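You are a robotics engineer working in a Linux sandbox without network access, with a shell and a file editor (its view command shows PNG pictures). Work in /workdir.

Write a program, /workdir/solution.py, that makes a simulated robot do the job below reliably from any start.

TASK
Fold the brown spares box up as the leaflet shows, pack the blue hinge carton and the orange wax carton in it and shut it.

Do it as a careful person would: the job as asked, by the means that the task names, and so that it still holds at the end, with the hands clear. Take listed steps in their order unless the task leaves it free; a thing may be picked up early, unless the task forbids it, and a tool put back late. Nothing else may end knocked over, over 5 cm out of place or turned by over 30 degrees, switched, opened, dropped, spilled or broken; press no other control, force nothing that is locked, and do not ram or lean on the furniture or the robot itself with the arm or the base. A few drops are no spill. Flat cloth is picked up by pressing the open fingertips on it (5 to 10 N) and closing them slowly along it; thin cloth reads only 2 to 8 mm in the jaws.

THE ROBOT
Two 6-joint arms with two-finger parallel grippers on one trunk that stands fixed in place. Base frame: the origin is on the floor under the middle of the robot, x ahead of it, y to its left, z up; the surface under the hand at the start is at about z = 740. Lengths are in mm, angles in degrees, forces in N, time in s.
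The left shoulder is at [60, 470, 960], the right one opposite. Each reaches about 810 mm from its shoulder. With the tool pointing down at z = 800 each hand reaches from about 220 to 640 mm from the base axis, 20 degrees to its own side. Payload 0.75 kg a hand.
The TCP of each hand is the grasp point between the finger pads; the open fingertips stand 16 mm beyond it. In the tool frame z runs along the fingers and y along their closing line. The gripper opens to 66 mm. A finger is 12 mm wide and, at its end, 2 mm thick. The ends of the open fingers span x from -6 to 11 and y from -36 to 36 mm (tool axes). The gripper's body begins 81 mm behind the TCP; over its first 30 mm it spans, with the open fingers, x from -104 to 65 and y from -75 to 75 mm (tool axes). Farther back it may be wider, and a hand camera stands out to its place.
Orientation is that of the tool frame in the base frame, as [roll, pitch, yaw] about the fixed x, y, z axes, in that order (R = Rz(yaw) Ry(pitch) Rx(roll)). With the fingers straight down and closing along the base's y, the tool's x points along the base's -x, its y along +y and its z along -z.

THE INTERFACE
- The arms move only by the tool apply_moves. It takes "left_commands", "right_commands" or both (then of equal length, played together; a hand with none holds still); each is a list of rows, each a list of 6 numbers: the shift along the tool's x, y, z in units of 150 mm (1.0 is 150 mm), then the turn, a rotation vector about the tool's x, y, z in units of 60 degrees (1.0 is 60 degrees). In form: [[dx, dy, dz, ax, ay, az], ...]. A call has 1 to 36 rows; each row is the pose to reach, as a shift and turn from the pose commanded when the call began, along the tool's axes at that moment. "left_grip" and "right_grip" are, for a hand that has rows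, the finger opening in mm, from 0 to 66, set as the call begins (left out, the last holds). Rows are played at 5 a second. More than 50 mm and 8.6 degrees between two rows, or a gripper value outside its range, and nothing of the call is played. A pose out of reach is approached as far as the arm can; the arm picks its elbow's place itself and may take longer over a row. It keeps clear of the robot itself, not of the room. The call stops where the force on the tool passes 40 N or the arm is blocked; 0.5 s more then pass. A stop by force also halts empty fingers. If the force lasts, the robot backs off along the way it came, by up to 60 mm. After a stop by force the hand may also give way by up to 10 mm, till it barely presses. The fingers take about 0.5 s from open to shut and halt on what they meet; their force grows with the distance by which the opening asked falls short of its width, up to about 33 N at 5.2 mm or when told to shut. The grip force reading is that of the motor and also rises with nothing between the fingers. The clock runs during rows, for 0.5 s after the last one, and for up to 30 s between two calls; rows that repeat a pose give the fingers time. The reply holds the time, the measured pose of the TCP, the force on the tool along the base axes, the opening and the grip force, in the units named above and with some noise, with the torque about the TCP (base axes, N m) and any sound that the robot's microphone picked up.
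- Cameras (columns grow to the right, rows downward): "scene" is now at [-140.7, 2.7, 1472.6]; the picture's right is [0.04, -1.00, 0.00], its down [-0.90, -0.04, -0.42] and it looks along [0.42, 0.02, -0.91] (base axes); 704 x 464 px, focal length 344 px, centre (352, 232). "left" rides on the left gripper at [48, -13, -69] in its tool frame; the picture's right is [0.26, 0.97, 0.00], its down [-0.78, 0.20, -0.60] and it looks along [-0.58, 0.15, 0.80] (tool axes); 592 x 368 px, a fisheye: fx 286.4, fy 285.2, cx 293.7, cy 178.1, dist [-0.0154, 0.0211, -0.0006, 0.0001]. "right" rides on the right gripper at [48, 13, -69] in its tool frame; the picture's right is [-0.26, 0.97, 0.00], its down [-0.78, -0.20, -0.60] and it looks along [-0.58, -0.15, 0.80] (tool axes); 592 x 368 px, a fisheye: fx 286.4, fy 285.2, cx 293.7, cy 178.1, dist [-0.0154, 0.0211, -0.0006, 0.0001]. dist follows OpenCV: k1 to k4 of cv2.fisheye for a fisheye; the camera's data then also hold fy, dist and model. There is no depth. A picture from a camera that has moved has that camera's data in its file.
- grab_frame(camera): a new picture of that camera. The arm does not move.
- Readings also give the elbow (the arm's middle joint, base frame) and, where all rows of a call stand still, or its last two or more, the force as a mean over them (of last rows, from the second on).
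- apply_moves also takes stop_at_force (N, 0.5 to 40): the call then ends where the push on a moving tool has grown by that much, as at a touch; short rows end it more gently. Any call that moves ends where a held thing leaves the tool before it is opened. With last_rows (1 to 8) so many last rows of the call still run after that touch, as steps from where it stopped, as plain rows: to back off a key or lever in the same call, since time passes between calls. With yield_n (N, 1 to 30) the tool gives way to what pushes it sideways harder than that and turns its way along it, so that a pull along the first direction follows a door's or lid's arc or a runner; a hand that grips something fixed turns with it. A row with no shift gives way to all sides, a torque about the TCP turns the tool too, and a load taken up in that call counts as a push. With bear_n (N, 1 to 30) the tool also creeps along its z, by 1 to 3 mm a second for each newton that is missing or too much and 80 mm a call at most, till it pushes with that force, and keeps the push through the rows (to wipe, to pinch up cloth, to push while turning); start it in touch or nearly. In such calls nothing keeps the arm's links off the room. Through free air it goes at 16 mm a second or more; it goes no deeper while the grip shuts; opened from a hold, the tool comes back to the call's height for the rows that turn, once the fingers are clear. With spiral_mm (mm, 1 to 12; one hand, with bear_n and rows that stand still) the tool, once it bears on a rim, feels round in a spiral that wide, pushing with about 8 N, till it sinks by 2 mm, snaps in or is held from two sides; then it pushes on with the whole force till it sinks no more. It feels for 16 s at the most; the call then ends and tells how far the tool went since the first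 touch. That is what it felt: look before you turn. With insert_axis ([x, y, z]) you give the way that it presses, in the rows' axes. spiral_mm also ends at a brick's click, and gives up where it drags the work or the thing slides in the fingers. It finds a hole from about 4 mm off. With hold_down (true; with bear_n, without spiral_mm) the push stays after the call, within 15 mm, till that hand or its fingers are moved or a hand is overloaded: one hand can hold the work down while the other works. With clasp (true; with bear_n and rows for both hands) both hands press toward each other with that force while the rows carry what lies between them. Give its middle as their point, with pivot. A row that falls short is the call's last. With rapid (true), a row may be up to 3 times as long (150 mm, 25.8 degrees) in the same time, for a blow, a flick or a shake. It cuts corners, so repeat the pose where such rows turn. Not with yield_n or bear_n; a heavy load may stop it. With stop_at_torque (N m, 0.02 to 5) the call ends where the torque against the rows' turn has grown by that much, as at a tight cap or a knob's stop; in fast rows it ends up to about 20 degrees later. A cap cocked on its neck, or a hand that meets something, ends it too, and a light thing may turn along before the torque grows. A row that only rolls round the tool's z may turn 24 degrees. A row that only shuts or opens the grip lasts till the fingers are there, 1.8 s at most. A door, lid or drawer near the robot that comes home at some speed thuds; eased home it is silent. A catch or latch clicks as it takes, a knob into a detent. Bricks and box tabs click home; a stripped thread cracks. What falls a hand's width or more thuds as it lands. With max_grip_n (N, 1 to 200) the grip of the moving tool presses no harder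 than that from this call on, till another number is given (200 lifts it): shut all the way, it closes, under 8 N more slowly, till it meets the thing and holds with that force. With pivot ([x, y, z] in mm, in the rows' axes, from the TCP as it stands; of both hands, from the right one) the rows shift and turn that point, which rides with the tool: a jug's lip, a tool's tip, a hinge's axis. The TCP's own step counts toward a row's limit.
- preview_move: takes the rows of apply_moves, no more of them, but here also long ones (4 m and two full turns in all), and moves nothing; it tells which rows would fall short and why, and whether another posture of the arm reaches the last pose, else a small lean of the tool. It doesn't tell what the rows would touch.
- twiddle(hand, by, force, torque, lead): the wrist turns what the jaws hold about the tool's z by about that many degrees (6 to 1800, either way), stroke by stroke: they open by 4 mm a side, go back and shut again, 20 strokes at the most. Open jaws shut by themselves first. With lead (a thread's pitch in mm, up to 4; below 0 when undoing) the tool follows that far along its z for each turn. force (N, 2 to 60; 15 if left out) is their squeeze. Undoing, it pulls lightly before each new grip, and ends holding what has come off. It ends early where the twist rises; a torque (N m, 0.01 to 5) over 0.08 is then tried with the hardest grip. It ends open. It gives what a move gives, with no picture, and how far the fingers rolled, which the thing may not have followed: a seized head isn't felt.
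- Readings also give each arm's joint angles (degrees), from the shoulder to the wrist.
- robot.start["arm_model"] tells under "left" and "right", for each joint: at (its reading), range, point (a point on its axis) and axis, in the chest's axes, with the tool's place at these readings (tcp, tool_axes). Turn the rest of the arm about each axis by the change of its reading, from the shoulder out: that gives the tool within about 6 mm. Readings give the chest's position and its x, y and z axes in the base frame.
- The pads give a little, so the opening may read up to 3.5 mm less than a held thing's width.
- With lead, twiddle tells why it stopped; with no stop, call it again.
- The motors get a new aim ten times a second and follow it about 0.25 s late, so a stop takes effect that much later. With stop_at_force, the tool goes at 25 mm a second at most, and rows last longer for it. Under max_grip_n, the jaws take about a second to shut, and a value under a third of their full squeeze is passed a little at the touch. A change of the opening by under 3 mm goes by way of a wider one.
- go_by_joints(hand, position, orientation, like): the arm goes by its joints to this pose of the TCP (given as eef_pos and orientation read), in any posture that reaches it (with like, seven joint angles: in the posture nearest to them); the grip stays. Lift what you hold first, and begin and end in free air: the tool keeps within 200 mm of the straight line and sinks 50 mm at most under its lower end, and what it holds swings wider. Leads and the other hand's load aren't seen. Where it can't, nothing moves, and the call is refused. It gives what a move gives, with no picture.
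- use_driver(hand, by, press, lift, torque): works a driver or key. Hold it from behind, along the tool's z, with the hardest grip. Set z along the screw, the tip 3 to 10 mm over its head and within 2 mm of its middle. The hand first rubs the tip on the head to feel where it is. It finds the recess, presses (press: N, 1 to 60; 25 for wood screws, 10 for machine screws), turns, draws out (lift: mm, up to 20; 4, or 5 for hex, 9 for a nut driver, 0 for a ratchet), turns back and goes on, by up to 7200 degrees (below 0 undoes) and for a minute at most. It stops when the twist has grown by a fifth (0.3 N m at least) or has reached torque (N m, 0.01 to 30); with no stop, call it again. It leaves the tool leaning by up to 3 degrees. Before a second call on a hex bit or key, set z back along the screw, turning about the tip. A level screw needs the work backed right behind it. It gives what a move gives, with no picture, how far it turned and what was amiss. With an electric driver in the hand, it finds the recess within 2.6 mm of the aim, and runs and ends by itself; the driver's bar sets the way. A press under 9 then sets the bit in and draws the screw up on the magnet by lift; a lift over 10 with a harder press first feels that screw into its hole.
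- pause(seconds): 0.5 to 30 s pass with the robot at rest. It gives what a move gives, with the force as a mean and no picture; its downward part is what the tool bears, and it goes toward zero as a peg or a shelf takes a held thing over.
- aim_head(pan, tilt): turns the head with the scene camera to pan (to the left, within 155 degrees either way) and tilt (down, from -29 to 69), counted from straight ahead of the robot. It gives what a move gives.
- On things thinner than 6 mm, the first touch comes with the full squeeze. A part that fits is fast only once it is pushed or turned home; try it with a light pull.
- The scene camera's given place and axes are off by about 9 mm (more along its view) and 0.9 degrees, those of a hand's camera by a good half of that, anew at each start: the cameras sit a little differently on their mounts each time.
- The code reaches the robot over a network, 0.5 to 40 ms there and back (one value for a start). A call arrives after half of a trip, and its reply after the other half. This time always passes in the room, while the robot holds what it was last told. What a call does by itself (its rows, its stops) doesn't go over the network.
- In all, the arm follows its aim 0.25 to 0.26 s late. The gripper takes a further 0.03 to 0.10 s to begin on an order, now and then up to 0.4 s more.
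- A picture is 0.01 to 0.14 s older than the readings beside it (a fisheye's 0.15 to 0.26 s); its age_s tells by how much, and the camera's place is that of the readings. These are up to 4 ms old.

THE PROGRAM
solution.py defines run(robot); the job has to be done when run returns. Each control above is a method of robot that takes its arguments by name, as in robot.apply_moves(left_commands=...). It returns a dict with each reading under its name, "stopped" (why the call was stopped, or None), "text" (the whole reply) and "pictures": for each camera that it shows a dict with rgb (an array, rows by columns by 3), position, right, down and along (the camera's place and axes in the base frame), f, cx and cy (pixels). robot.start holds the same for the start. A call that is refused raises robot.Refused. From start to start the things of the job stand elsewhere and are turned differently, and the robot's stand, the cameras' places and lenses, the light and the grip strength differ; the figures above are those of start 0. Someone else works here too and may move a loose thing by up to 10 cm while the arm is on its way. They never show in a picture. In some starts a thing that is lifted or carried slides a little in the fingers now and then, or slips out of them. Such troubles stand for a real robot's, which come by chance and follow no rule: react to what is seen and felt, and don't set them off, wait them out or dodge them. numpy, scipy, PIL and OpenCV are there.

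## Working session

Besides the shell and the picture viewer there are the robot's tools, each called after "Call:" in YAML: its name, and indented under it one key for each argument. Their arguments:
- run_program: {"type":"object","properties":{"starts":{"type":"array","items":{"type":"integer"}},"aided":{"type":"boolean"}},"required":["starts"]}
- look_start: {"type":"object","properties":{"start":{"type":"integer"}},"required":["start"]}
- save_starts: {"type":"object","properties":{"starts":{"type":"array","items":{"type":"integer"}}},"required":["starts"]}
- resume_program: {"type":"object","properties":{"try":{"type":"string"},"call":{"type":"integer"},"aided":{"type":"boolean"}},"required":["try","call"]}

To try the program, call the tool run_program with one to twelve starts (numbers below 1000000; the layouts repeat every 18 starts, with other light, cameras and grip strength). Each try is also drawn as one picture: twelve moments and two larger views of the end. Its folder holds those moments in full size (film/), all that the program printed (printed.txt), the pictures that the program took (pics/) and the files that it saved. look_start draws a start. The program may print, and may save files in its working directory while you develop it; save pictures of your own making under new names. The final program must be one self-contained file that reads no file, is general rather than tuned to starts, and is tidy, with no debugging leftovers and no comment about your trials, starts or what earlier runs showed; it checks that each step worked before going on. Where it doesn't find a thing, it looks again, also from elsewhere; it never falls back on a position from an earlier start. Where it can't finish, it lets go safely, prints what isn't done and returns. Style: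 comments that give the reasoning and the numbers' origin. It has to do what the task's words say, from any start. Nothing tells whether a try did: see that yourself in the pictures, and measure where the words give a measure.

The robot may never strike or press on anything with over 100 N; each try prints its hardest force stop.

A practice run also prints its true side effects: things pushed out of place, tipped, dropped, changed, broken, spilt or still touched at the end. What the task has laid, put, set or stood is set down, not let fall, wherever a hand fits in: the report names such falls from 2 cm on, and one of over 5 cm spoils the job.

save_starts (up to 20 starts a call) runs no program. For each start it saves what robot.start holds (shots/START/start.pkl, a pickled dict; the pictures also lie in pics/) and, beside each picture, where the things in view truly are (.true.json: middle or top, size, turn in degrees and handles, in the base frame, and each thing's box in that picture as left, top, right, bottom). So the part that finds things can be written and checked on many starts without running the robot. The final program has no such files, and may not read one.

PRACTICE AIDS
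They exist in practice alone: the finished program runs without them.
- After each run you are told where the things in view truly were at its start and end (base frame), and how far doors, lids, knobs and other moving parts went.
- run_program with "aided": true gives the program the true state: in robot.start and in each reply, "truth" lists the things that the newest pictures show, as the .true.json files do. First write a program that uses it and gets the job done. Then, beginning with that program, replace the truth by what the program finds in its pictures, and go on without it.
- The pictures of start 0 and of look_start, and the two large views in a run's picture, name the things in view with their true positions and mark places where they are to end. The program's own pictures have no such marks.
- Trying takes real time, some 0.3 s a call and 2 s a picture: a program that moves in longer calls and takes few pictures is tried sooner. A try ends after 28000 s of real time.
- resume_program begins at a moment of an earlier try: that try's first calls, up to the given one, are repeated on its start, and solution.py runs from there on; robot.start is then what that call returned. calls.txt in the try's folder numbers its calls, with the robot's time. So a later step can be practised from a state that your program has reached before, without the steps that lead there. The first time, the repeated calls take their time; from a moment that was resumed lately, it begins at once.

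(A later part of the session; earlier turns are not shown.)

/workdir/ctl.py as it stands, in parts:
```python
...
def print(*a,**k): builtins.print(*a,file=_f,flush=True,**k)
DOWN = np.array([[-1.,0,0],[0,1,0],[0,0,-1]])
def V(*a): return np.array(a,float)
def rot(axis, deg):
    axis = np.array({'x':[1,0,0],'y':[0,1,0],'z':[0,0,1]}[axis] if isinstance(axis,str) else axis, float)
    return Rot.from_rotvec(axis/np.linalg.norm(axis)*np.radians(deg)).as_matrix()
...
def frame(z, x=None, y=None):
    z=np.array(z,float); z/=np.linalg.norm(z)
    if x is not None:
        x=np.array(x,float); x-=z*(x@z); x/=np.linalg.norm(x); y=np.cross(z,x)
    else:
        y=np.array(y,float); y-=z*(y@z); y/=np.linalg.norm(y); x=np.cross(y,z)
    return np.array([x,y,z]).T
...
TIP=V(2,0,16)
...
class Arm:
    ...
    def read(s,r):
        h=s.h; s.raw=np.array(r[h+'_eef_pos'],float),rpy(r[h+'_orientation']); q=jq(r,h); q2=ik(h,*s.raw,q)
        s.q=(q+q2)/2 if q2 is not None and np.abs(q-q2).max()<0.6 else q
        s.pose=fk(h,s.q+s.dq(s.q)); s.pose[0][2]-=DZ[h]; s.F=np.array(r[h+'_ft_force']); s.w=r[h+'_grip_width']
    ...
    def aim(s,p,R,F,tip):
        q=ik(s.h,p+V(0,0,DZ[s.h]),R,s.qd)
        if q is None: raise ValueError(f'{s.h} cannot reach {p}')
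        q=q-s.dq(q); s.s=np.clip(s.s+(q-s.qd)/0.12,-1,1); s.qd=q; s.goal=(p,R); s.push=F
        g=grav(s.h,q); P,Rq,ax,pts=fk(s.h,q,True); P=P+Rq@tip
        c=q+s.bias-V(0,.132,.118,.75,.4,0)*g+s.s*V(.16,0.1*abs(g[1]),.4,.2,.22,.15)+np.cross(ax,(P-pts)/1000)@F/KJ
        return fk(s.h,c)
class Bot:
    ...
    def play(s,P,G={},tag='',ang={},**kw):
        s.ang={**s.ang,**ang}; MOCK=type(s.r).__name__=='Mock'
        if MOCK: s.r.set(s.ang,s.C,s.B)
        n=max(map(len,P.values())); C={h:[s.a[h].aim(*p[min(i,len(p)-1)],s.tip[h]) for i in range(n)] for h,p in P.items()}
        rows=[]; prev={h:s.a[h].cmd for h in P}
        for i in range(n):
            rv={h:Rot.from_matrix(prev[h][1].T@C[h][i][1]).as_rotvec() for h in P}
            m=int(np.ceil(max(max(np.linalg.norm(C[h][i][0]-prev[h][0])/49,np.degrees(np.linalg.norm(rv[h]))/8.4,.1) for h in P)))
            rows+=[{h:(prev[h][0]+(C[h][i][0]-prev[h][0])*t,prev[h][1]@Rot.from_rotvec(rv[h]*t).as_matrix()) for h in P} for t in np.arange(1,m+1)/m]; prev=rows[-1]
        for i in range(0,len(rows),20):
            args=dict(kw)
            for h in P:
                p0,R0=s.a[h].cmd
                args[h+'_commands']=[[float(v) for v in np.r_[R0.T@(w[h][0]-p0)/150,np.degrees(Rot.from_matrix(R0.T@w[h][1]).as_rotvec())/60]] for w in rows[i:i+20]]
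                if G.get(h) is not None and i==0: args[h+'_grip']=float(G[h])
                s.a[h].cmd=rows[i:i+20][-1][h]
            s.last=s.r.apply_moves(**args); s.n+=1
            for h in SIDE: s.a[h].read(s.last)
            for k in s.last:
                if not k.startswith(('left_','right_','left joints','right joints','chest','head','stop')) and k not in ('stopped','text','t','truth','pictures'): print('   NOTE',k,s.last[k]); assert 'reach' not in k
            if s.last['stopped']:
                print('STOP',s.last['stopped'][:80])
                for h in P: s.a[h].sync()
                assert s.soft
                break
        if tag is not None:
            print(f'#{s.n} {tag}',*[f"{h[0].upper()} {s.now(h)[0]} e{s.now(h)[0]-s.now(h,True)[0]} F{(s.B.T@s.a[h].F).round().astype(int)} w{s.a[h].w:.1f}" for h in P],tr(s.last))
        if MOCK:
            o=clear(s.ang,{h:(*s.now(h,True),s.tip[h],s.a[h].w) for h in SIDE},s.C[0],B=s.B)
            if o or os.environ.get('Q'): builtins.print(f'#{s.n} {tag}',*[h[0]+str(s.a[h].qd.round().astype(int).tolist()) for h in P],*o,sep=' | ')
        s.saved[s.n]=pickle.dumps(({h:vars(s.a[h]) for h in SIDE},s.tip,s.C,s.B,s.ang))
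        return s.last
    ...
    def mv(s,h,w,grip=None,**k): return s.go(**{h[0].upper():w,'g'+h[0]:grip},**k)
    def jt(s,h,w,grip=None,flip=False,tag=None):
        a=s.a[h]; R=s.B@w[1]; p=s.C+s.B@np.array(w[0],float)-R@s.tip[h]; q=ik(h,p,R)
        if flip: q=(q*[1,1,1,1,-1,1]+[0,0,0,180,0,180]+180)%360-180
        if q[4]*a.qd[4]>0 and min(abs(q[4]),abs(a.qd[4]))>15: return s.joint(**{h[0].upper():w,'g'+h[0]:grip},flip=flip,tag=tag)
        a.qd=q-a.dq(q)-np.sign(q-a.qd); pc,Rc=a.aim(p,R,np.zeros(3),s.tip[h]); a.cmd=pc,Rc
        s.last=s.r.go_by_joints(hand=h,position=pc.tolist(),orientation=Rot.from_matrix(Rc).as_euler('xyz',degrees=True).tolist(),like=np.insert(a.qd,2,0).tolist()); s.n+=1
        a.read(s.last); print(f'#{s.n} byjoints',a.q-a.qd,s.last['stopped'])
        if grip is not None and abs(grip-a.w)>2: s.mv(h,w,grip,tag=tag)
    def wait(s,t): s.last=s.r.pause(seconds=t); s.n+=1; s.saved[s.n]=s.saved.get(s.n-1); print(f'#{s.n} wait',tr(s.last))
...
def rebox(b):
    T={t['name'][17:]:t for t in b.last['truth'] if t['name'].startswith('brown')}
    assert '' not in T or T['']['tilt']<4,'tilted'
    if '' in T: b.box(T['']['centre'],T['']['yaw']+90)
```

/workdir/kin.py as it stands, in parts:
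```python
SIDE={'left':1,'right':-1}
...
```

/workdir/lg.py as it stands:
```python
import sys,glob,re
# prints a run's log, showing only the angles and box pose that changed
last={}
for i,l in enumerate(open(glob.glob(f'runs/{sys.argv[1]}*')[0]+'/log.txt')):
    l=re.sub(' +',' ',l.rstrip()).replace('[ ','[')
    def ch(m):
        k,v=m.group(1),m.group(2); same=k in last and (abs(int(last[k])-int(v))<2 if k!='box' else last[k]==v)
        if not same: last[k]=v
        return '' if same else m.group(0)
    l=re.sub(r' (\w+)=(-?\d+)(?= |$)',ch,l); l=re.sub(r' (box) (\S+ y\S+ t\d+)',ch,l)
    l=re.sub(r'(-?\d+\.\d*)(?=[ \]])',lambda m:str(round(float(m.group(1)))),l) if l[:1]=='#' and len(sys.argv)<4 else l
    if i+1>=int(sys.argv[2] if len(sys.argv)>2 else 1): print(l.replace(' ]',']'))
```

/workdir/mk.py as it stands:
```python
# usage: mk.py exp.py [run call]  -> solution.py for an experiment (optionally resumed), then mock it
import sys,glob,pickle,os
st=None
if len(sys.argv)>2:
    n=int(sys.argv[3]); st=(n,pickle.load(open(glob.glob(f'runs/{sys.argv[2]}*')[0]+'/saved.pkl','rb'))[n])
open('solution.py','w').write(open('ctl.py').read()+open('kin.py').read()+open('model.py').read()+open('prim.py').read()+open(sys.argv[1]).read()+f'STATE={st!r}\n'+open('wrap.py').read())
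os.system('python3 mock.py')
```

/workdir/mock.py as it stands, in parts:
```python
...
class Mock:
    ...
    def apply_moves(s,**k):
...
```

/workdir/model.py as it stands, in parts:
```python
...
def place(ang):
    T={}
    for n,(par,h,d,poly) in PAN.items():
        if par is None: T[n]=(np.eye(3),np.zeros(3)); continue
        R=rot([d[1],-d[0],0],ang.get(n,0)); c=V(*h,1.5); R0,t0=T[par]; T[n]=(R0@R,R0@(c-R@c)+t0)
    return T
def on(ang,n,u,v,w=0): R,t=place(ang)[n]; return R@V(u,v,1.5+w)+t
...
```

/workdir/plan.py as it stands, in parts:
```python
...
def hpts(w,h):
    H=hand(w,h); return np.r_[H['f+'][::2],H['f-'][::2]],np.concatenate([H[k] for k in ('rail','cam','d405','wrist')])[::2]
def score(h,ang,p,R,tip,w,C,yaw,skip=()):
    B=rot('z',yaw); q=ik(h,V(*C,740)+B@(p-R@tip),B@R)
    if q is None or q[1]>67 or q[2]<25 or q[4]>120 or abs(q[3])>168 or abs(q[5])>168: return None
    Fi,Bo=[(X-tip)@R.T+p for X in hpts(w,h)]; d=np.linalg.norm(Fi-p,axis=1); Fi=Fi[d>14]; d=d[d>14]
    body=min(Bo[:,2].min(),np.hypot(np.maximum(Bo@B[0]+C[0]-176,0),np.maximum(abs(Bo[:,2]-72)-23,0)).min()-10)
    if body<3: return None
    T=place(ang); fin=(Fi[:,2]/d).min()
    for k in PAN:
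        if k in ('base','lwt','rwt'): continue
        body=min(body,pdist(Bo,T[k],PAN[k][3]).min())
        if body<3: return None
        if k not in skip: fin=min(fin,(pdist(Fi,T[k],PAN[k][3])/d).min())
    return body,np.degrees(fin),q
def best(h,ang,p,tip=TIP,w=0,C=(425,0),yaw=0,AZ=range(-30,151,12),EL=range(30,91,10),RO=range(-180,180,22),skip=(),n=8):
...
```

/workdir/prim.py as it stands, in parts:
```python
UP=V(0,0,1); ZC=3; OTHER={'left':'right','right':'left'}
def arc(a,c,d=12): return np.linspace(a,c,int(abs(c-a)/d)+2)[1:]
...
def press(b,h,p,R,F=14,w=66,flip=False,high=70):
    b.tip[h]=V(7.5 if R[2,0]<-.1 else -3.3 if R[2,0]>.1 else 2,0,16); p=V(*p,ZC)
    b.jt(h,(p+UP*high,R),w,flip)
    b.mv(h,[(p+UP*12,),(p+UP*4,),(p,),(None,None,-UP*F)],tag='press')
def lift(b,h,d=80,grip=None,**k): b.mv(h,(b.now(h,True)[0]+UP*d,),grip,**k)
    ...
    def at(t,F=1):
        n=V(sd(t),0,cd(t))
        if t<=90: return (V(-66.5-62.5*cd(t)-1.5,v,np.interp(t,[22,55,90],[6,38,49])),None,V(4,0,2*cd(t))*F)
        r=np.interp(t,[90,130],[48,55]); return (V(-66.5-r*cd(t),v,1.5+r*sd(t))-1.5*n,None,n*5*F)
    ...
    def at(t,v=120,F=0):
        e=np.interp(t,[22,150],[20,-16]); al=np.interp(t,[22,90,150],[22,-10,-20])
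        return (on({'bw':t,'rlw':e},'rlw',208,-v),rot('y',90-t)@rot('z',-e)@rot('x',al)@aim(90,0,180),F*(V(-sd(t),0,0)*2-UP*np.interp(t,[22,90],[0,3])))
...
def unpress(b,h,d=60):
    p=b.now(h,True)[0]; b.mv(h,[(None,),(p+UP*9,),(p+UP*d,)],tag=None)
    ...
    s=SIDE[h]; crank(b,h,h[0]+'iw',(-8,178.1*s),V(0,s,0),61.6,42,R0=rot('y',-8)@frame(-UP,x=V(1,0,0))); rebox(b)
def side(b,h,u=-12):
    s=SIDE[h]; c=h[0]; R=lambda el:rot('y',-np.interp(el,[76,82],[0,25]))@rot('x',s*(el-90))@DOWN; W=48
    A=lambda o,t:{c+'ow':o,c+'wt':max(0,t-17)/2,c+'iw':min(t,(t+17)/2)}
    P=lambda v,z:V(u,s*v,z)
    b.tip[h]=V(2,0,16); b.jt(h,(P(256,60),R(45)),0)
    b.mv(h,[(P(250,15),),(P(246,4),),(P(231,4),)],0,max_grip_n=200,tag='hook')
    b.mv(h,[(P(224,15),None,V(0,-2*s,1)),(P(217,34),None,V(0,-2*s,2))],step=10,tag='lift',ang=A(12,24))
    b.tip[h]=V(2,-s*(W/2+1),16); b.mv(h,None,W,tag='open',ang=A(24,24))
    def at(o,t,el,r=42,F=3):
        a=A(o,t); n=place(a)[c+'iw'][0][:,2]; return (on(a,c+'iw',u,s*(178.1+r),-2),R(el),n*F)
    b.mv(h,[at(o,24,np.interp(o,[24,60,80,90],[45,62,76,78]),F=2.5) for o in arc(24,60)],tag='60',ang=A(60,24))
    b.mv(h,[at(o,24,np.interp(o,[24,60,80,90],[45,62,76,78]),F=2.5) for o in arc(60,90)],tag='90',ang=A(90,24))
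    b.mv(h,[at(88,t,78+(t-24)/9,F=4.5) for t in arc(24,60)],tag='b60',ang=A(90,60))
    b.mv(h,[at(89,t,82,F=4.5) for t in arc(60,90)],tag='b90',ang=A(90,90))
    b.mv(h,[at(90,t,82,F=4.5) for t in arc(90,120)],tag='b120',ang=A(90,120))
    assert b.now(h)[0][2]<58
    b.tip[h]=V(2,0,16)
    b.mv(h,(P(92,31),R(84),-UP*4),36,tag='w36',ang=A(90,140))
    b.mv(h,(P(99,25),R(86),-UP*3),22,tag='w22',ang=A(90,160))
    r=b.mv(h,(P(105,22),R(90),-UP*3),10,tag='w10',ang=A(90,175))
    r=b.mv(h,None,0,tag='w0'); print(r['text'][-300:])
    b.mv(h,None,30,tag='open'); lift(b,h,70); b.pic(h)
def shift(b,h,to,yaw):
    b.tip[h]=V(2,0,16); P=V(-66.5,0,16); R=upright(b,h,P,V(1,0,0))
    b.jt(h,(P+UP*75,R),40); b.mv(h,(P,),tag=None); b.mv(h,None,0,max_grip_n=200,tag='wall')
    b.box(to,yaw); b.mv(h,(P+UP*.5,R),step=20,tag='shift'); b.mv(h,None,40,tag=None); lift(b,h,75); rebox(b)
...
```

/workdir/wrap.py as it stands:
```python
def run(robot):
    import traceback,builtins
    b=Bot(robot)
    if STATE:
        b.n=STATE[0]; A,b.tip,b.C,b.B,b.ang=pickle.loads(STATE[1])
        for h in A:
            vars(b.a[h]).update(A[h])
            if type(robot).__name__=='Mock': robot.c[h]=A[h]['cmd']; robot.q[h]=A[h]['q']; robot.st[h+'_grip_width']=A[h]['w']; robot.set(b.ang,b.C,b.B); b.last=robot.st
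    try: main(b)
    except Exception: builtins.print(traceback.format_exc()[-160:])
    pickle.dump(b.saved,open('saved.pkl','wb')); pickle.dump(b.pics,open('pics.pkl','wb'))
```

```bash
cd /workdir && python3 lg.py 037 1 x
```

```text
[-1.3, 3.9, 21.0] [405.5, 69.6, 757.7]
STOP stopped in row 1 (right hand): the held thing left the tool; the commanded pose
#145 w22 R [-13.3 -99.9 25.7] e[0. 0. 0.] F[2 2 1] w36.5 box 438,14,741 y6 t0 bw=86 fw=90 lbe=-31 lfe=-36 rbe=90 rfe=90 riw=132 row=90 rwt=20
stopped in row 1 (right hand): the held thing left the tool; the commanded pose is now the measured one [1.9, -1.0, -0.6] [405.8, 68.9, 757.9]
#146 w22 R [-8.7 -101. 27.1] e[3.3 -2. 2.1] F[-5 -4 3] w21.1 box 440,15,742 y8 t0 rwt=29
None [2.2, 0.1, 0.6] [406.5, 69.7, 758.1]
#147 w12 R [-10.7 -104.9 27.5] e[1.3 0.1 5.5] F[-7 -9 3] w13.4 box 439,15,742 y7 t0 riw=128 rwt=43
None
#148 w12 R [-10.8 -105.5 27.3] e[1.2 -0.5 5.3] F[-9 -9 3] w13.0 riw=126 rwt=47
None
#149 w0 R [-10.3 -105.7 27.1] e[1.7 -0.7 5.1] F[-6 -7 3] w7.9 box 440,16,742 y7 t0 riw=122 rwt=57
[]
#150 wait
#151 PIC left
#152 open R [-11.1 -102.7 26.8] e[0.9 2.3 4.8] F[-1 1 2] w30.0 box 440,11,741 y7 t0 riw=112 rwt=43
#153 R [-8.6 -101.7 102.8] e[3.4 3.3 10.8] F[4 3 -7] w30.2 box 440,13,741 y8 t0 rbe=84 rfe=88 riw=74 row=51 rwt=30
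#154 PIC left
```

```bash
cd /workdir && python3 - <<'E'
s=open('ctl.py').read()
i=s.index("        for i in range(0,len(rows),20):"); j=s.index("        if tag is not None:")
s=s[:i]+'''        i=0; fresh=True; P=list(P)
        while i<len(rows):
            args=dict(kw); held={h:s.a[h].cmd for h in SIDE}
            for h in P:
                p0,R0=s.a[h].cmd
                args[h+'_commands']=[[float(v) for v in np.r_[R0.T@(w[h][0]-p0)/150,np.degrees(Rot.from_matrix(R0.T@w[h][1]).as_rotvec())/60]] for w in rows[i:i+20]]
                if G.get(h) is not None and fresh: args[h+'_grip']=float(G[h])
                s.a[h].cmd=rows[i:i+20][-1][h]
            s.last=s.r.apply_moves(**args); s.n+=1; fresh=False
            for h in SIDE: s.a[h].read(s.last)
            for k in s.last:
                if not k.startswith(('left_','right_','left joints','right joints','chest','head','stop')) and k not in ('stopped','text','t','truth','pictures'): print('   NOTE',k,s.last[k]); assert 'reach' not in k
            why=s.last['stopped']
            if not why: i+=20; continue
            print('STOP',why[:70]); assert 'held thing' in why
            rest=[{**held,**w} for w in rows[i+int(why.split()[3])-1 if 'in row' in why else -1:]]; P=list(SIDE); i=0; fresh=True
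            for h in SIDE: s.a[h].cmd=s.a[h].raw
            mid=lambda a,c,t:(a[0]+(c[0]-a[0])*t,a[1]@Rot.from_rotvec(Rot.from_matrix(a[1].T@c[1]).as_rotvec()*t).as_matrix())
            rows=[{h:mid(s.a[h].cmd,rest[0][h],.5) for h in SIDE}]+rest
'''+s[j:]
open('ctl.py','w').write(s)
s=open('prim.py').read()
i=s.index("    b.mv(h,[at(o,24,np.interp"); j=s.index("def shift")
s=s[:i]+'''    up=lambda o:at(o,28,np.interp(o,[24,60,80,90],[45,60,72,76]),r=np.interp(o,[24,45,90],[42,42,20]),F=2.5)
    b.mv(h,[up(o) for o in arc(24,60)],tag='60',ang=A(60,28))
    b.mv(h,[up(o) for o in arc(60,90)],tag='90',ang=A(90,28))
    t0=28
    for t1 in (50,70,90,110,130):
        b.mv(h,[at(90,t,min(82,76+(t-28)/7),r=20,F=8.5) for t in arc(t0,t1)],tag=f'b{t1}',ang=A(90,t1)); t0=t1
    b.tip[h]=V(2,0,16)
    b.mv(h,(P(98,36),R(86),-UP*5),24,tag='w24',ang=A(90,150))
    b.mv(h,(P(105,28),R(90),-UP*4),12,tag='w12',ang=A(90,175))
    b.mv(h,None,0,tag='w0')
    b.mv(h,None,30,tag='open'); lift(b,h,70)
'''+s[j:]
s=s.replace("; W=48","; W=34").replace("{c+'ow':o,c+'wt':max(0,t-17)/2,c+'iw':min(t,(t+17)/2)}","{c+'ow':o,c+'wt':np.interp(t,[17,50,130],[0,14,90]),c+'iw':t-np.interp(t,[17,50,130],[0,14,90])}")
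open('prim.py','w').write(s)
E
cat > e6.py <<'E'
def main(b):
    rebox(b); side(b,'right')
E
Q=1 python3 mk.py e6.py 036 134
```

```text
#135 None | r[9, 34, 105, 63, 55, -35]
#136 hook | r[13, 42, 103, 69, 50, -41]
#137 lift | r[15, 38, 103, 68, 51, -36]
#138 open | r[15, 38, 103, 68, 51, -36]
#139 60 | r[27, 31, 94, 42, 49, 0]
#140 90 | r[38, 37, 79, 19, 57, 27]
#141 b50 | r[43, 32, 88, 6, 42, 38]
#142 b70 | r[48, 31, 95, -16, 31, 58]
#143 b90 | r[48, 32, 95, -16, 31, 59]
#144 b110 | r[48, 33, 95, -17, 30, 60]
#145 b130 | r[48, 34, 95, -18, 28, 61]
#146 w24 | r[50, 37, 92, -23, 33, 66] | r.f+-riw -1@15 | r.f--rfe -1@21
#147 w12 | r[51, 39, 90, -26, 36, 69] | r.f--rfe -1@22
#148 w0 | r[51, 39, 90, -26, 36, 69] | r.f+-riw -1@21 | r.f--rfe -1@18 | r.f--row -1@34
#149 open | r[51, 39, 90, -26, 36, 69]
#150  | r[51, 31, 88, -21, 45, 63]
mock ok 16 calls 0 pics 18 s
```

Call:
resume_program:
  try: "036_start3"
  call: 134
  aided: true

```text
start 3: the program ran to its end; ended at 293 s after 16 calls; force stops 0; side effects: spares box is still touched; picture: runs/038_start3/film.png
truly, at the start (base frame, mm): brown spares box middle [304.0, 30.0, 741.0], turned -93.0 degrees; blue hinge carton middle [433.0, 365.0, 749.0], turned 136.0 degrees; brown spares box inside top [308.0, 30.0, 743.0], turned -93.0 degrees; orange wax carton middle [458.0, -264.0, 749.0], turned 51.0 degrees; brown spares box left wall top middle [314.0, 205.0, 741.0], turned to 0.0 degrees (shut 90.0, open 0.0); brown spares box left outer wall middle [312.0, 170.0, 741.0], turned to 0.0 degrees (shut 90.0, open 0.0); brown spares box left back ear middle [408.0, 159.0, 741.0], turned to 0.0 degrees (shut 90.0, open 0.0); brown spares box left inner wall middle [316.0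, 239.0, 741.0], turned to 0.0 degrees (shut 90.0, open 0.0); brown spares box right outer wall middle [296.0, -110.0, 741.0], turned to 0.0 degrees (shut 90.0, open 0.0); brown spares box right back ear middle [392.0, -110.0, 741.0], turned to 0.0 degrees (shut 90.0, open 0.0); brown spares box right wall top middle [294.0, -144.0, 741.0], turned to 0.0 degrees (shut 90.0, open 0.0); brown spares box right inner wall middle [292.0, -179.0, 741.0], turned to 0.0 degrees (shut 90.0, open 0.0); brown spares box right front ear middle [199.0, -99.0, 741.0], turned to -0.0 degrees (shut 90.0, open 0.0); brown spares box left front ear middle [215.0, 170.0, 741.0], turned to -0.0 degrees (shut 90.0, open 0.0); brown spares box left lid wing middle [507.0, 139.0, 741.0], turned to 0.0 degrees (shut 90.0, open 0.0); brown spares box back wall middle [402.0, 24.0, 741.0], turned to -0.0 degrees (shut 90.0, open 0.0)
truly, at the end (base frame, mm): brown spares box middle [438.0, 14.0, 741.0], turned -83.0 degrees; blue hinge carton middle [397.0, 451.0, 749.0], turned -180.0 degrees; brown spares box inside top [442.0, 14.0, 743.0], turned -83.0 degrees; orange wax carton middle [517.0, -289.0, 749.0], turned 90.0 degrees; brown spares box right inner wall middle [453.0, -110.0, 814.0], turned to 73.4 degrees (shut 90.0, open 0.0); brown spares box front wall middle [372.0, 6.0, 773.0], turned to 90.5 degrees (shut 90.0, open 0.0); brown spares box right wall top middle [455.0, -135.0, 793.0], turned to 22.2 degrees (shut 90.0, open 0.0); brown spares box left outer wall middle [422.0, 153.0, 742.0], turned to 0.3 degrees (shut 90.0, open 0.0); brown spares box right front ear middle [414.0, -96.0, 771.0], turned to 87.6 degrees (shut 90.0, open 0.0); brown spares box left front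 ear middle [340.0, 132.0, 772.0], turned to -36.4 degrees (shut 90.0, open 0.0); brown spares box right outer wall middle [453.0, -114.0, 766.0], turned to 50.2 degrees (shut 90.0, open 0.0); brown spares box right lid wing middle [525.0, -98.0, 871.0], turned to 1.3 degrees (shut 90.0, open 0.0); brown spares box right back ear middle [489.0, -89.0, 774.0], turned to 83.9 degrees (shut 90.0, open 0.0); brown spares box back wall middle [506.0, 22.0, 773.0], turned to 86.1 degrees (shut 90.0, open 0.0); brown spares box left wall top middle [418.0, 187.0, 742.0], turned to -0.8 degrees (shut 90.0, open 0.0); brown spares box left back ear middle [506.0, 153.0, 771.0], turned to -31.1 degrees (shut 90.0, open 0.0)
truly, parts that move: brown spares box left wall top turns from 90 (shut) to 0 (open) degrees: 0 at the start, -1 to 2.1 on the way, -0.8 at the end; brown spares box left outer wall turns from 90 (shut) to 0 (open) degrees: 0 at the start, -5.1 to 1.9 on the way, 0.3 at the end; brown spares box left back ear turns from 90 (shut) to 0 (open) degrees: 0 at the start, -59.9 to 0.2 on the way, -31.1 at the end; brown spares box left inner wall turns from 90 (shut) to 0 (open) degrees: 0 at the start, 0 to 43.3 on the way, 16 at the end; brown spares box right outer wall turns from 90 (shut) to 0 (open) degrees: 0 at the start, -5 to 90.6 on the way, 50.2 at the end; brown spares box right back ear turns from 90 (shut) to 0 (open) degrees: 0 at the start, -59.9 to 145 on the way, 83.9 at the end; brown spares box right wall top turns from 90 (shut) to 0 (open) degrees: 0 at the start, -0.6 to 49.1 on the way, 22.2 at the end; brown spares box right inner wall turns from 90 (shut) to 0 (open) degrees: 0 at the start, 0 to 135.6 on the way, 73.4 at the end
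```

```bash
cd /workdir && python3 lg.py 038 1
```

```text
#136 hook R [-10 -236 4] e[2 -5 0] F[-7 -4 6] w0 box 438,15,741 y6 t0 bw=92 fw=92 lbe=-31 lfe=-36 l=2 rbe=80 rfe=86 riw=16
#137 lift R [-9 -220 38] e[3 -3 4] F[11 -1 -9] w0 box 438,15,741 y7 t0 riw=33 row=5 rwt=8
#138 open R [-10 -207 51] e[2 -3 4] F[10 -1 -7] w34 liw=16 riw=41 row=7 rwt=12
#139 60 R [-12 -141 100] e[0 4 3] F[-10 -6 3] w34 bw=86 fw=90 rbe=84 rfe=88 row=52
#140 90 R [-15 -94 93] e[-3 7 3] F[-10 -6 2] w34 rbe=89 rfe=90 riw=36 row=88 rwt=10
#141 b50 R [-15 -87 85] e[-3 6 0] F[12 6 -1] w34 riw=44 row=90 rwt=19
#142 b70 R [-16 -83 77] e[-4 3 -2] F[11 8 0] w34 riw=61 rwt=25
#143 b90 R [-16 -86 59] e[-4 -3 -11] F[-7 -6 5] w34 riw=103 row=83
#144 b110 R [-16 -85 56] e[-4 -2 -6] F[-1 2 11] w35 riw=109 rwt=21
#145 b130 R [-16 -90 44] e[-4 -6 -9] F[1 5 3] w35 riw=135 row=90 rwt=19
#146 w24 R [-16 -100 31] e[-4 -2 -5] F[-8 -9 5] w24 box 438,14,741 y7 t0 rwt=21
#147 w12 R [-16 -104 29] e[-4 1 1] F[-9 -9 12] w15 riw=130 rwt=39
#148 w0 R [-15 -106 28] e[-3 -1 0] F[-6 -6 11] w10 riw=127 rwt=49
#149 open R [-16 -105 26] e[-4 0 -2] F[-2 -2 5] w30 riw=122 rwt=41
#150 R [-12 -106 100] e[0 -1 2] F[3 1 -8] w30 rbe=84 rfe=88 riw=73 row=50 rwt=22
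```

```bash
cd /workdir && python3 - <<'E'
s=open('prim.py').read()
i=s.index("def side(b"); j=s.index("def shift")
s=s[:i]+'''def side_up(b,h,u=-8):
    s=SIDE[h]; c=h[0]; R=lambda el,lean=25:rot('x',s*(el-90))@rot('y',-lean)@DOWN
    A=lambda o,t,i:{c+'ow':o,c+'wt':t,c+'iw':i}; P=lambda v,z:V(u,s*v,z)
    b.tip[h]=V(2,s*20,16); b.jt(h,(P(256,60),R(42,0)),40)
    b.mv(h,[(P(250,15),),(P(246,5),),(P(219,5),)],40,max_grip_n=200,tag='hook')
    def at(o,r,el,lean,F):
        a=A(o,6,22); return (on(a,c+'iw',u,s*(178.1+r),-2),R(el,lean),place(a)[c+'ow'][0][:,2]*F)
    b.mv(h,[at(o,40,44,0,2) for o in arc(0,24)],tag='lift',ang=A(24,6,22))
    b.mv(h,[at(o,np.interp(o,[24,90],[40,25]),np.interp(o,[24,70,90],[44,80,95]),np.interp(o,[65,90],[0,25]),2.5) for o in arc(24,90,8)],tag='90',ang=A(90,6,22))
    b.tip[h]=V(2,0,16); top=lambda o,d=3:on(A(o,0,0),c+'ow',u,s*(171.3-d))
    b.mv(h,(top(84,-28)-V(0,8*s,0),R(100)),12,tag='narrow',ang=A(84,4,18))
    b.mv(h,(top(84),R(98),V(0,-2*s,-3)),tag='in'); b.mv(h,None,0,tag='clamp',ang=A(84,12,3))
    for t0,t1 in ((0,.33),(.33,.66),(.66,1)):
        b.mv(h,[(top(84-64*t),R(98+32*t),-UP*3*t) for t in arc(t0,t1,.12)],tag='swing',ang=A(84-64*t1,12+96*t1,3))
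    b.wait(2)
    b.mv(h,(top(42),R(114)),tag='back',ang=A(42,60,12)); b.mv(h,None,26,tag='open'); b.mv(h,(top(42)-R(114)[:,2]*95,),tag='out'); rebox(b)
def side(b,h,u=-8):
    s=SIDE[h]; c=h[0]; R=lambda el,lean=25:rot('x',s*(el-90))@rot('y',-lean)@DOWN; W=48
    A=lambda o,t:{c+'ow':o,c+'wt':min(t-12,95),c+'iw':max(12,t-95)}; P=lambda v,z:V(u,s*v,z)
    b.tip[h]=V(2,-s*(W/2+1),16)
    def at(o,t,F=3,r=38,off=2):
        a=A(o,t); n=place(a)[c+'iw'][0][:,2]; return (on(a,c+'iw',u,s*(178.1+r),-off),R(80),n*F)
    p=at(40,72,off=18)[0]; b.mv(h,[(V(u,p[1],130),R(80)),(p,)],W,tag='behind')
    b.mv(h,[at(o,80,F=1.5) for o in arc(40,89)],tag='90',ang=A(89,80)); t0=80
    for t1 in (100,120,135):
        b.mv(h,[at(90,t,F=4.5) for t in arc(t0,t1)],tag=f'b{t1}',ang=A(90,t1)); t0=t1
    b.tip[h]=V(2,0,16)
    b.mv(h,(P(98,28),R(86),-UP*3),24,tag='w24',ang=A(90,155))
    b.mv(h,(P(105,24),R(90),-UP*3),12,tag='w12',ang=A(90,175))
    b.mv(h,None,0,tag='w0',ang={c+'wt':90,c+'iw':90})
    b.mv(h,None,30,tag='open'); lift(b,h,70)
'''+s[j:]
open('prim.py','w').write(s)
E
cat > e6.py <<'E'
def main(b):
    rebox(b); b.ang.update(rfe=90,rbe=90); side_up(b,'right'); side(b,'right')
E
Q=1 python3 mk.py e6.py 036 134
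```

```text
#135 None | r[10, 33, 103, 66, 57, -35]
#136 hook | r[15, 42, 101, 72, 52, -40] | r.f--riw -1@22
#137 lift | r[19, 34, 100, 66, 52, -28]
#138 90 | r[54, 38, 77, -22, 54, 63] | HANDS 12 d405 rail
#139 narrow | r[53, 36, 81, -25, 55, 63] | HANDS 34 d405 rail
#140 in | r[52, 38, 85, -26, 49, 66] | r.cam-riw 8
#141 clamp | r[52, 38, 85, -26, 49, 66] | r.cam-riw 8
#142 swing | r[53, 41, 82, -32, 58, 65] | r.f--riw -1@20 | r.cam-riw 8
#143 swing | r[54, 46, 78, -36, 66, 65] | r.f--rwt -1@15 | r.f--riw -1@26 | r.rail-fw 7
#144 swing | r[55, 54, 72, -41, 75, 63] | r.f+-rfe -1@78 | r.f--riw -1@29 | r.rail-fw -1 | r.cam-fw 1 | r.cam-rfe 2
#146 back | r[53, 44, 82, -35, 61, 66] | r.f--riw -1@39
#147 open | r[53, 44, 82, -35, 61, 66]
#148 out | r[59, 36, 79, -31, 72, 63] | HANDS 32 d405 rail
#149 behind | r[39, 22, 108, -11, 24, 50]
#150 90 | r[49, 33, 93, -15, 31, 62]
#151 b100 | r[49, 35, 93, -17, 29, 64]
#152 b120 | r[49, 36, 94, -18, 27, 65]
#153 b135 | r[48, 36, 95, -19, 25, 66]
#154 w24 | r[50, 39, 91, -23, 32, 68] | r.f+-riw -1@15
#155 w12 | r[50, 40, 89, -26, 36, 69]
#156 w0 | r[50, 40, 89, -26, 36, 69] | r.f+-riw -1@36 | r.f--row -1@34
#157 open | r[50, 40, 89, -26, 36, 69]
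#158  | r[50, 32, 88, -20, 44, 63]
mock ok 24 calls 0 pics 28 s
```

```bash
cd /workdir && python3 - <<'E'
s=open('prim.py').read()
s=s.replace("R=lambda el,lean=25:rot('x',s*(el-90))@rot('y',-lean)@DOWN","R=lambda el,lean=0:rot('x',s*(el-90))@rot('y',-7)@frame(-UP,x=V(1,0,0))")
s=s.replace("b.tip[h]=V(2,s*20,16); b.jt(h,(P(256,60),R(42,0)),40)","b.tip[h]=V(2,-s*25,16); b.jt(h,(P(256,60),R(72,0)),50)").replace("(P(246,5),),(P(219,5),)],40,","(P(246,5),),(P(229,5),)],50,")
s=s.replace("at(o,40,44,0,2) for o in arc(0,24)]","(on(A(o,6,22),c+'iw',u,s*239.7)+R(72)[:,2]*14,None,V(0,-2*s,1.5)) for o in arc(0,24)]")
s=s.replace("at(o,np.interp(o,[24,90],[40,25]),np.interp(o,[24,70,90],[44,80,95])","at(o,np.interp(o,[24,45,90],[50,42,25]),np.interp(o,[24,60,90],[72,74,95])")
s=s.replace("b.tip[h]=V(2,-s*(W/2+1),16)\n    def at(o,t,F=3,r=38","b.tip[h]=V(2,s*(W/2+1),16)\n    def at(o,t,F=3,r=38")
open('prim.py','w').write(s)
E
Q=1 python3 mk.py e6.py 036 134
```

```text
#135 None | r[25, 26, 104, 27, 39, -174]
MOCK call 2 right limit [  26.   33.  103.   32.   31. -178.]
#136 hook | r[28, 34, 102, 30, 32, -175] | r.f+-riw -1@17
#137 lift | r[31, 28, 98, 24, 40, -165]
#138 90 | r[50, 47, 58, -4, 74, -132] | HANDS 9 d405 rail
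#139 narrow | r[48, 44, 64, -8, 74, -133] | HANDS 34 d405 rail
#140 in | r[47, 45, 69, -7, 67, -133]
#141 clamp | r[47, 45, 69, -7, 67, -133]
#142 swing | r[49, 48, 64, -14, 76, -130] | r.f+-riw -1@20
#143 swing | r[50, 54, 59, -20, 84, -129] | r.f+-riw -1@27
#144 swing | r[51, 63, 50, -27, 93, -129] | r.f+-riw -1@27 | r.f--rfe -1@66 | HANDS 7 d405 wrist
#146 back | r[49, 51, 64, -18, 78, -129] | r.f+-riw -1@39
#147 open | r[49, 51, 64, -18, 78, -129]
#148 out | r[52, 49, 50, -16, 94, -132] | HANDS 26 d405 rail
#149 behind | r[34, 28, 94, 12, 47, -153]
#150 90 | r[44, 38, 79, 9, 51, -142]
#151 b100 | r[44, 40, 79, 9, 49, -142]
#152 b120 | r[43, 41, 80, 9, 47, -142]
#153 b135 | r[43, 41, 81, 9, 46, -143]
#154 w24 | r[45, 44, 76, 3, 51, -137] | r.f--riw -1@14
#155 w12 | r[46, 45, 75, -1, 55, -135]
#156 w0 | r[46, 45, 75, -1, 55, -135] | r.f+-row -1@34 | r.f--riw -1@36
#157 open | r[46, 45, 75, -1, 55, -135]
#158  | r[46, 39, 72, 0, 63, -136]
mock ok 24 calls 0 pics 29 s
```

```bash
cd /workdir && python3 - <<'E'
s=open('prim.py').read()
s=s.replace("R(72,0)),50)","R(76,0)),50)").replace("R(72)[:,2]*14","R(76)[:,2]*14").replace("[72,74,95]","[76,76,90]").replace("top(84-64*t),R(98+32*t)","top(84-70*t),R(98+24*t)").replace("A(84-64*t1","A(84-70*t1").replace("R(114)","R(108)").replace("top(42)","top(38)")
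open('prim.py','w').write(s)
E
cat > e6.py <<'E'
def main(b):
    rebox(b); b.ang.update(rfe=90,rbe=90); unpress(b,'left',30); press(b,'left',(-18,66),aim(-85,48),w=0,F=14,high=30); side_up(b,'right'); side(b,'right')
E
python3 mk.py e6.py 036 134
```

```text
#137 press | l[39, 40, 104, 83, 27, -120] | l.rail-lfe 2
#138 None | r[27, 26, 103, 20, 40, -167] | l.rail-lfe 2
#139 hook | r[30, 35, 101, 22, 33, -166] | l.rail-lfe 2 | r.f+-riw -1@15
#140 lift | r[33, 29, 96, 18, 42, -159] | l.rail-lfe 2
#141 90 | r[48, 44, 63, 0, 68, -134] | l.rail-lfe 2
#142 narrow | r[48, 44, 64, -8, 74, -133] | l.rail-lfe 2
#143 in | r[47, 45, 69, -7, 67, -133] | l.rail-lfe 2
#144 clamp | r[47, 45, 69, -7, 67, -133] | l.rail-lfe 2
#145 swing | r[48, 47, 67, -12, 72, -131] | l.rail-lfe 2 | r.f+-riw -1@21
#146 swing | r[48, 50, 65, -18, 77, -129] | l.rail-lfe 2 | r.f+-riw -1@22
#147 swing | r[50, 57, 60, -22, 82, -128] | l.rail-lfe 2 | r.f+-riw -1@23
#149 back | r[47, 47, 71, -14, 70, -130] | l.rail-lfe 2 | r.f+-riw -1@17
#150 open | r[47, 47, 71, -14, 70, -130] | l.rail-lfe 2
#151 out | r[50, 42, 61, -13, 84, -132] | l.rail-lfe 2
#152 behind | r[34, 28, 94, 12, 47, -153] | l.rail-lfe 2
#153 90 | r[44, 38, 79, 9, 51, -142] | l.rail-lfe 2
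#154 b100 | r[44, 40, 79, 9, 49, -142] | l.rail-lfe 2
#155 b120 | r[43, 41, 80, 9, 47, -142] | l.rail-lfe 2
#156 b135 | r[43, 41, 81, 9, 46, -143] | l.rail-lfe 2
#157 w24 | r[45, 44, 76, 3, 51, -137] | l.rail-lfe 2 | r.f--riw -1@14
#158 w12 | r[46, 45, 75, -1, 55, -135] | l.rail-lfe 2
#159 w0 | r[46, 45, 75, -1, 55, -135] | l.rail-lfe 2 | r.f+-row -1@34 | r.f--riw -1@36
#160 open | r[46, 45, 75, -1, 55, -135] | l.rail-lfe 2
#161  | r[46, 39, 72, 0, 63, -136] | l.rail-lfe 2
mock ok 27 calls 0 pics 33 s
```

```bash
cd /workdir && sed -i 's/aim(-85,48)/aim(-85,48,-15)/' e6.py && python3 mk.py e6.py 036 134 | head -3
```

```text
#136 None | l[39, 36, 104, 75, 27, -96] | l.rail-llw 5
#137 press | l[39, 40, 103, 83, 27, -105] | l.rail-llw 5
#138 None | r[27, 26, 103, 20, 40, -167] | l.rail-llw 5
```

Call:
resume_program:
  try: "036_start3"
  call: 134
  aided: true

```text
start 3: the program ran to its end; ended at 309 s after 24 calls; force stops 1, the hardest at 45 N; side effects: spares box is still touched; spares box right inner is still touched; picture: runs/039_start3/film.png
truly, at the start (base frame, mm): brown spares box middle [304.0, 30.0, 741.0], turned -93.0 degrees; blue hinge carton middle [433.0, 365.0, 749.0], turned 136.0 degrees; brown spares box inside top [308.0, 30.0, 743.0], turned -93.0 degrees; orange wax carton middle [458.0, -264.0, 749.0], turned 51.0 degrees; brown spares box left wall top middle [314.0, 205.0, 741.0], turned to 0.0 degrees (shut 90.0, open 0.0); brown spares box left outer wall middle [312.0, 170.0, 741.0], turned to 0.0 degrees (shut 90.0, open 0.0); brown spares box left back ear middle [408.0, 159.0, 741.0], turned to 0.0 degrees (shut 90.0, open 0.0); brown spares box left inner wall middle [316.0, 239.0, 741.0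], turned to 0.0 degrees (shut 90.0, open 0.0); brown spares box right outer wall middle [296.0, -110.0, 741.0], turned to 0.0 degrees (shut 90.0, open 0.0); brown spares box right back ear middle [392.0, -110.0, 741.0], turned to 0.0 degrees (shut 90.0, open 0.0); brown spares box right wall top middle [294.0, -144.0, 741.0], turned to 0.0 degrees (shut 90.0, open 0.0); brown spares box right inner wall middle [292.0, -179.0, 741.0], turned to 0.0 degrees (shut 90.0, open 0.0); brown spares box right front ear middle [199.0, -99.0, 741.0], turned to -0.0 degrees (shut 90.0, open 0.0); brown spares box left front ear middle [215.0, 170.0, 741.0], turned to -0.0 degrees (shut 90.0, open 0.0); brown spares box left lid wing middle [507.0, 139.0, 741.0], turned to 0.0 degrees (shut 90.0, open 0.0); brown spares box back wall middle [402.0, 24.0, 741.0], turned to -0.0 degrees (shut 90.0, open 0.0)
truly, at the end (base frame, mm): brown spares box middle [445.0, 20.0, 741.0], turned -81.0 degrees; blue hinge carton middle [397.0, 451.0, 749.0], turned -180.0 degrees; brown spares box inside top [449.0, 21.0, 743.0], turned -81.0 degrees; orange wax carton middle [517.0, -289.0, 749.0], turned 90.0 degrees; brown spares box right inner wall middle [464.0, -109.0, 796.0], turned to 86.2 degrees (shut 90.0, open 0.0); brown spares box right front ear middle [425.0, -90.0, 772.0], turned to 87.1 degrees (shut 90.0, open 0.0); brown spares box right back ear middle [499.0, -78.0, 773.0], turned to 88.4 degrees (shut 90.0, open 0.0); brown spares box left outer wall middle [424.0, 159.0, 742.0], turned to 0.1 degrees (shut 90.0, open 0.0); brown spares box right outer wall middle [465.0, -112.0, 761.0], turned to 37.4 degrees (shut 90.0, open 0.0); brown spares box right wall top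 middle [469.0, -137.0, 783.0], turned to 38.3 degrees (shut 90.0, open 0.0); brown spares box front wall middle [379.0, 10.0, 773.0], turned to 89.8 degrees (shut 90.0, open 0.0); brown spares box left front ear middle [342.0, 135.0, 772.0], turned to -36.4 degrees (shut 90.0, open 0.0); brown spares box right lid wing middle [535.0, -88.0, 871.0], turned to 1.3 degrees (shut 90.0, open 0.0); brown spares box back wall middle [513.0, 31.0, 773.0], turned to 86.5 degrees (shut 90.0, open 0.0); brown spares box left wall top middle [419.0, 193.0, 742.0], turned to -0.8 degrees (shut 90.0, open 0.0); brown spares box left back ear middle [508.0, 162.0, 771.0], turned to -31.1 degrees (shut 90.0, open 0.0)
truly, parts that move: brown spares box left wall top turns from 90 (shut) to 0 (open) degrees: 0 at the start, -0.8 to 0 on the way, -0.8 at the end; brown spares box left outer wall turns from 90 (shut) to 0 (open) degrees: 0 at the start, 0 to 0.6 on the way, 0.1 at the end; brown spares box left back ear turns from 90 (shut) to 0 (open) degrees: 0 at the start, -31.1 to 0 on the way, -31.1 at the end; brown spares box left inner wall turns from 90 (shut) to 0 (open) degrees: 0 at the start, 0 to 16 on the way, 15.9 at the end; brown spares box right outer wall turns from 90 (shut) to 0 (open) degrees: 0 at the start, -0.2 to 90.4 on the way, 37.4 at the end; brown spares box right back ear turns from 90 (shut) to 0 (open) degrees: 0 at the start, 0 to 93.4 on the way, 88.4 at the end; brown spares box right wall top turns from 90 (shut) to 0 (open) degrees: 0 at the start, 0 to 53.1 on the way, 38.3 at the end; brown spares box right inner wall turns from 90 (shut) to 0 (open) degrees: 0 at the start, 0 to 104.8 on the way, 86.2 at the end
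le "solution.py", line 98, in play
    print('STOP',why[:70]); assert 'held thing' in why
                                   ^^^^^^^^^^^^^^^^^^^
AssertionError
```

```bash
cd /workdir && python3 lg.py 039 1
```

```text
#137 press L [-18 66 3] e[0 0 0] F[-9 11 26] w0 box 438,15,741 y7 t0 bw=92 fw=92 lbe=-31 lfe=-36 liw=16 l=2 rbe=80 riw=16
#139 hook R [-8 -234 4] e[0 -5 -1] F[-9 -6 4] w50 box 439,15,741 y7 t0 rfe=86
#140 lift R [-7 -201 68] e[-1 5 2] F[0 0 -8] w50 bw=89 riw=31 row=22 rwt=8
#141 90 R [-10 -92 96] e[-2 6 2] F[-13 -13 2] w50 bw=86 fw=90 rbe=90 rfe=90 riw=29 row=90
STOP stopped in row 2 (right hand): the held thing left the tool; the comma
#143 narrow L [-17 65 3] e[1 -1 0] F[-4 4 15] w0 R [-7 -111 99] e[1 -2 7] F[-8 -6 6] w9 rbe=86 rfe=88 riw=47 row=67
#144 in R [0 -120 74] e[8 -6 13] F[-5 -9 14] w15 box 442,19,741 y8 t0 rbe=81 riw=54 row=41 rwt=42
#145 clamp R [0 -121 74] e[8 -6 12] F[-5 -8 14] w15 riw=45 rwt=52
#146 swing R [2 -144 66] e[10 -7 12] F[-13 -15 5] w5 box 443,20,741 y8 t0 rfe=86 riw=48 row=20
#147 swing R [2 -157 48] e[10 -1 10] F[-8 -10 4] w2 box 443,19,741 y8 t0 riw=58 row=2
#148 swing R [1 -153 39] e[9 13 23] F[-5 -4 17] w2 riw=103 rwt=19
#149 wait riw=105
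#150 back R [1 -160 49] e[9 -5 11] F[13 9 1] w2 riw=74 row=4 rwt=32
#151 open R [-2 -154 49] e[6 1 10] F[7 7 -6] w26 riw=63 row=13 rwt=28
#152 out R [-16 -123 139] e[4 3 11] F[3 2 -6] w26 riw=57
#153 behind R [-6 -155 102] e[2 2 12] F[0 0 5] w48 row=22
#154 90 R [-5 -62 86] e[3 5 9] F[-12 -8 1] w48 riw=78 row=39 rwt=36
#155 b100 R [-5 -59 76] e[3 5 16] F[-10 -5 17] w48 rbe=86 riw=85 row=37 rwt=38
#156 b120 R [-5 -57 76] e[3 11 29] F[-3 2 29] w48 rbe=90 row=39
#157 b135 R [-4 -56 77] e[4 17 38] F[-5 0 39] w48 rbe=93 rfe=90
STOP stopped in row 1 (right hand): the force on the tool passed its limit
```

```bash
cd /workdir && python3 - <<'E'
s=open('plan.py').read()
s=s.replace("    T=place(ang); fin=","    if OBST[0] is not None: body=min(body,OBST[0].query(np.r_[Fi[::3],Bo],distance_upper_bound=80)[0].min()-10)\n    if body<3: return None\n    T=place(ang); fin=")
s+='''OBST=[None]
def obstacles(L):
    from scipy.spatial import cKDTree
    OBST[0]=cKDTree(np.concatenate([(X-tip)@R.T+p for h,p,R,tip,w in L for X in hpts(w,h)])) if L else None
'''
open('plan.py','w').write(s)
E
cat > t.py <<'E'
exec(open('/workdir/plan.py').read())
A=dict(fw=90,bw=90,lfe=-36,rfe=90,rbe=90,lbe=-31,riw=122,rwt=57,row=90)
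X=frame(-UP,x=V(1,0,0)) if 0 else frame(V(0,0,-1),x=V(1,0,0))
for nm,p,R,us in (('lean',V(-15,-105,27),rot('y',-25)@DOWN,(25,40)),('X',V(-15,-105,27),rot('y',-7)@X,(-50,35))):
  obstacles([('right',p,R,TIP,10)])
  for u in us: print(nm,u); best('left',A,V(u,-104,70),AZ=range(20,131,12),EL=range(20,61,10),n=3)
E
time python3 t.py
```

```text
lean 25
lean 40
X -50
X 35
real	0m4.677s
user	0m4.456s
sys	0m0.110s
```

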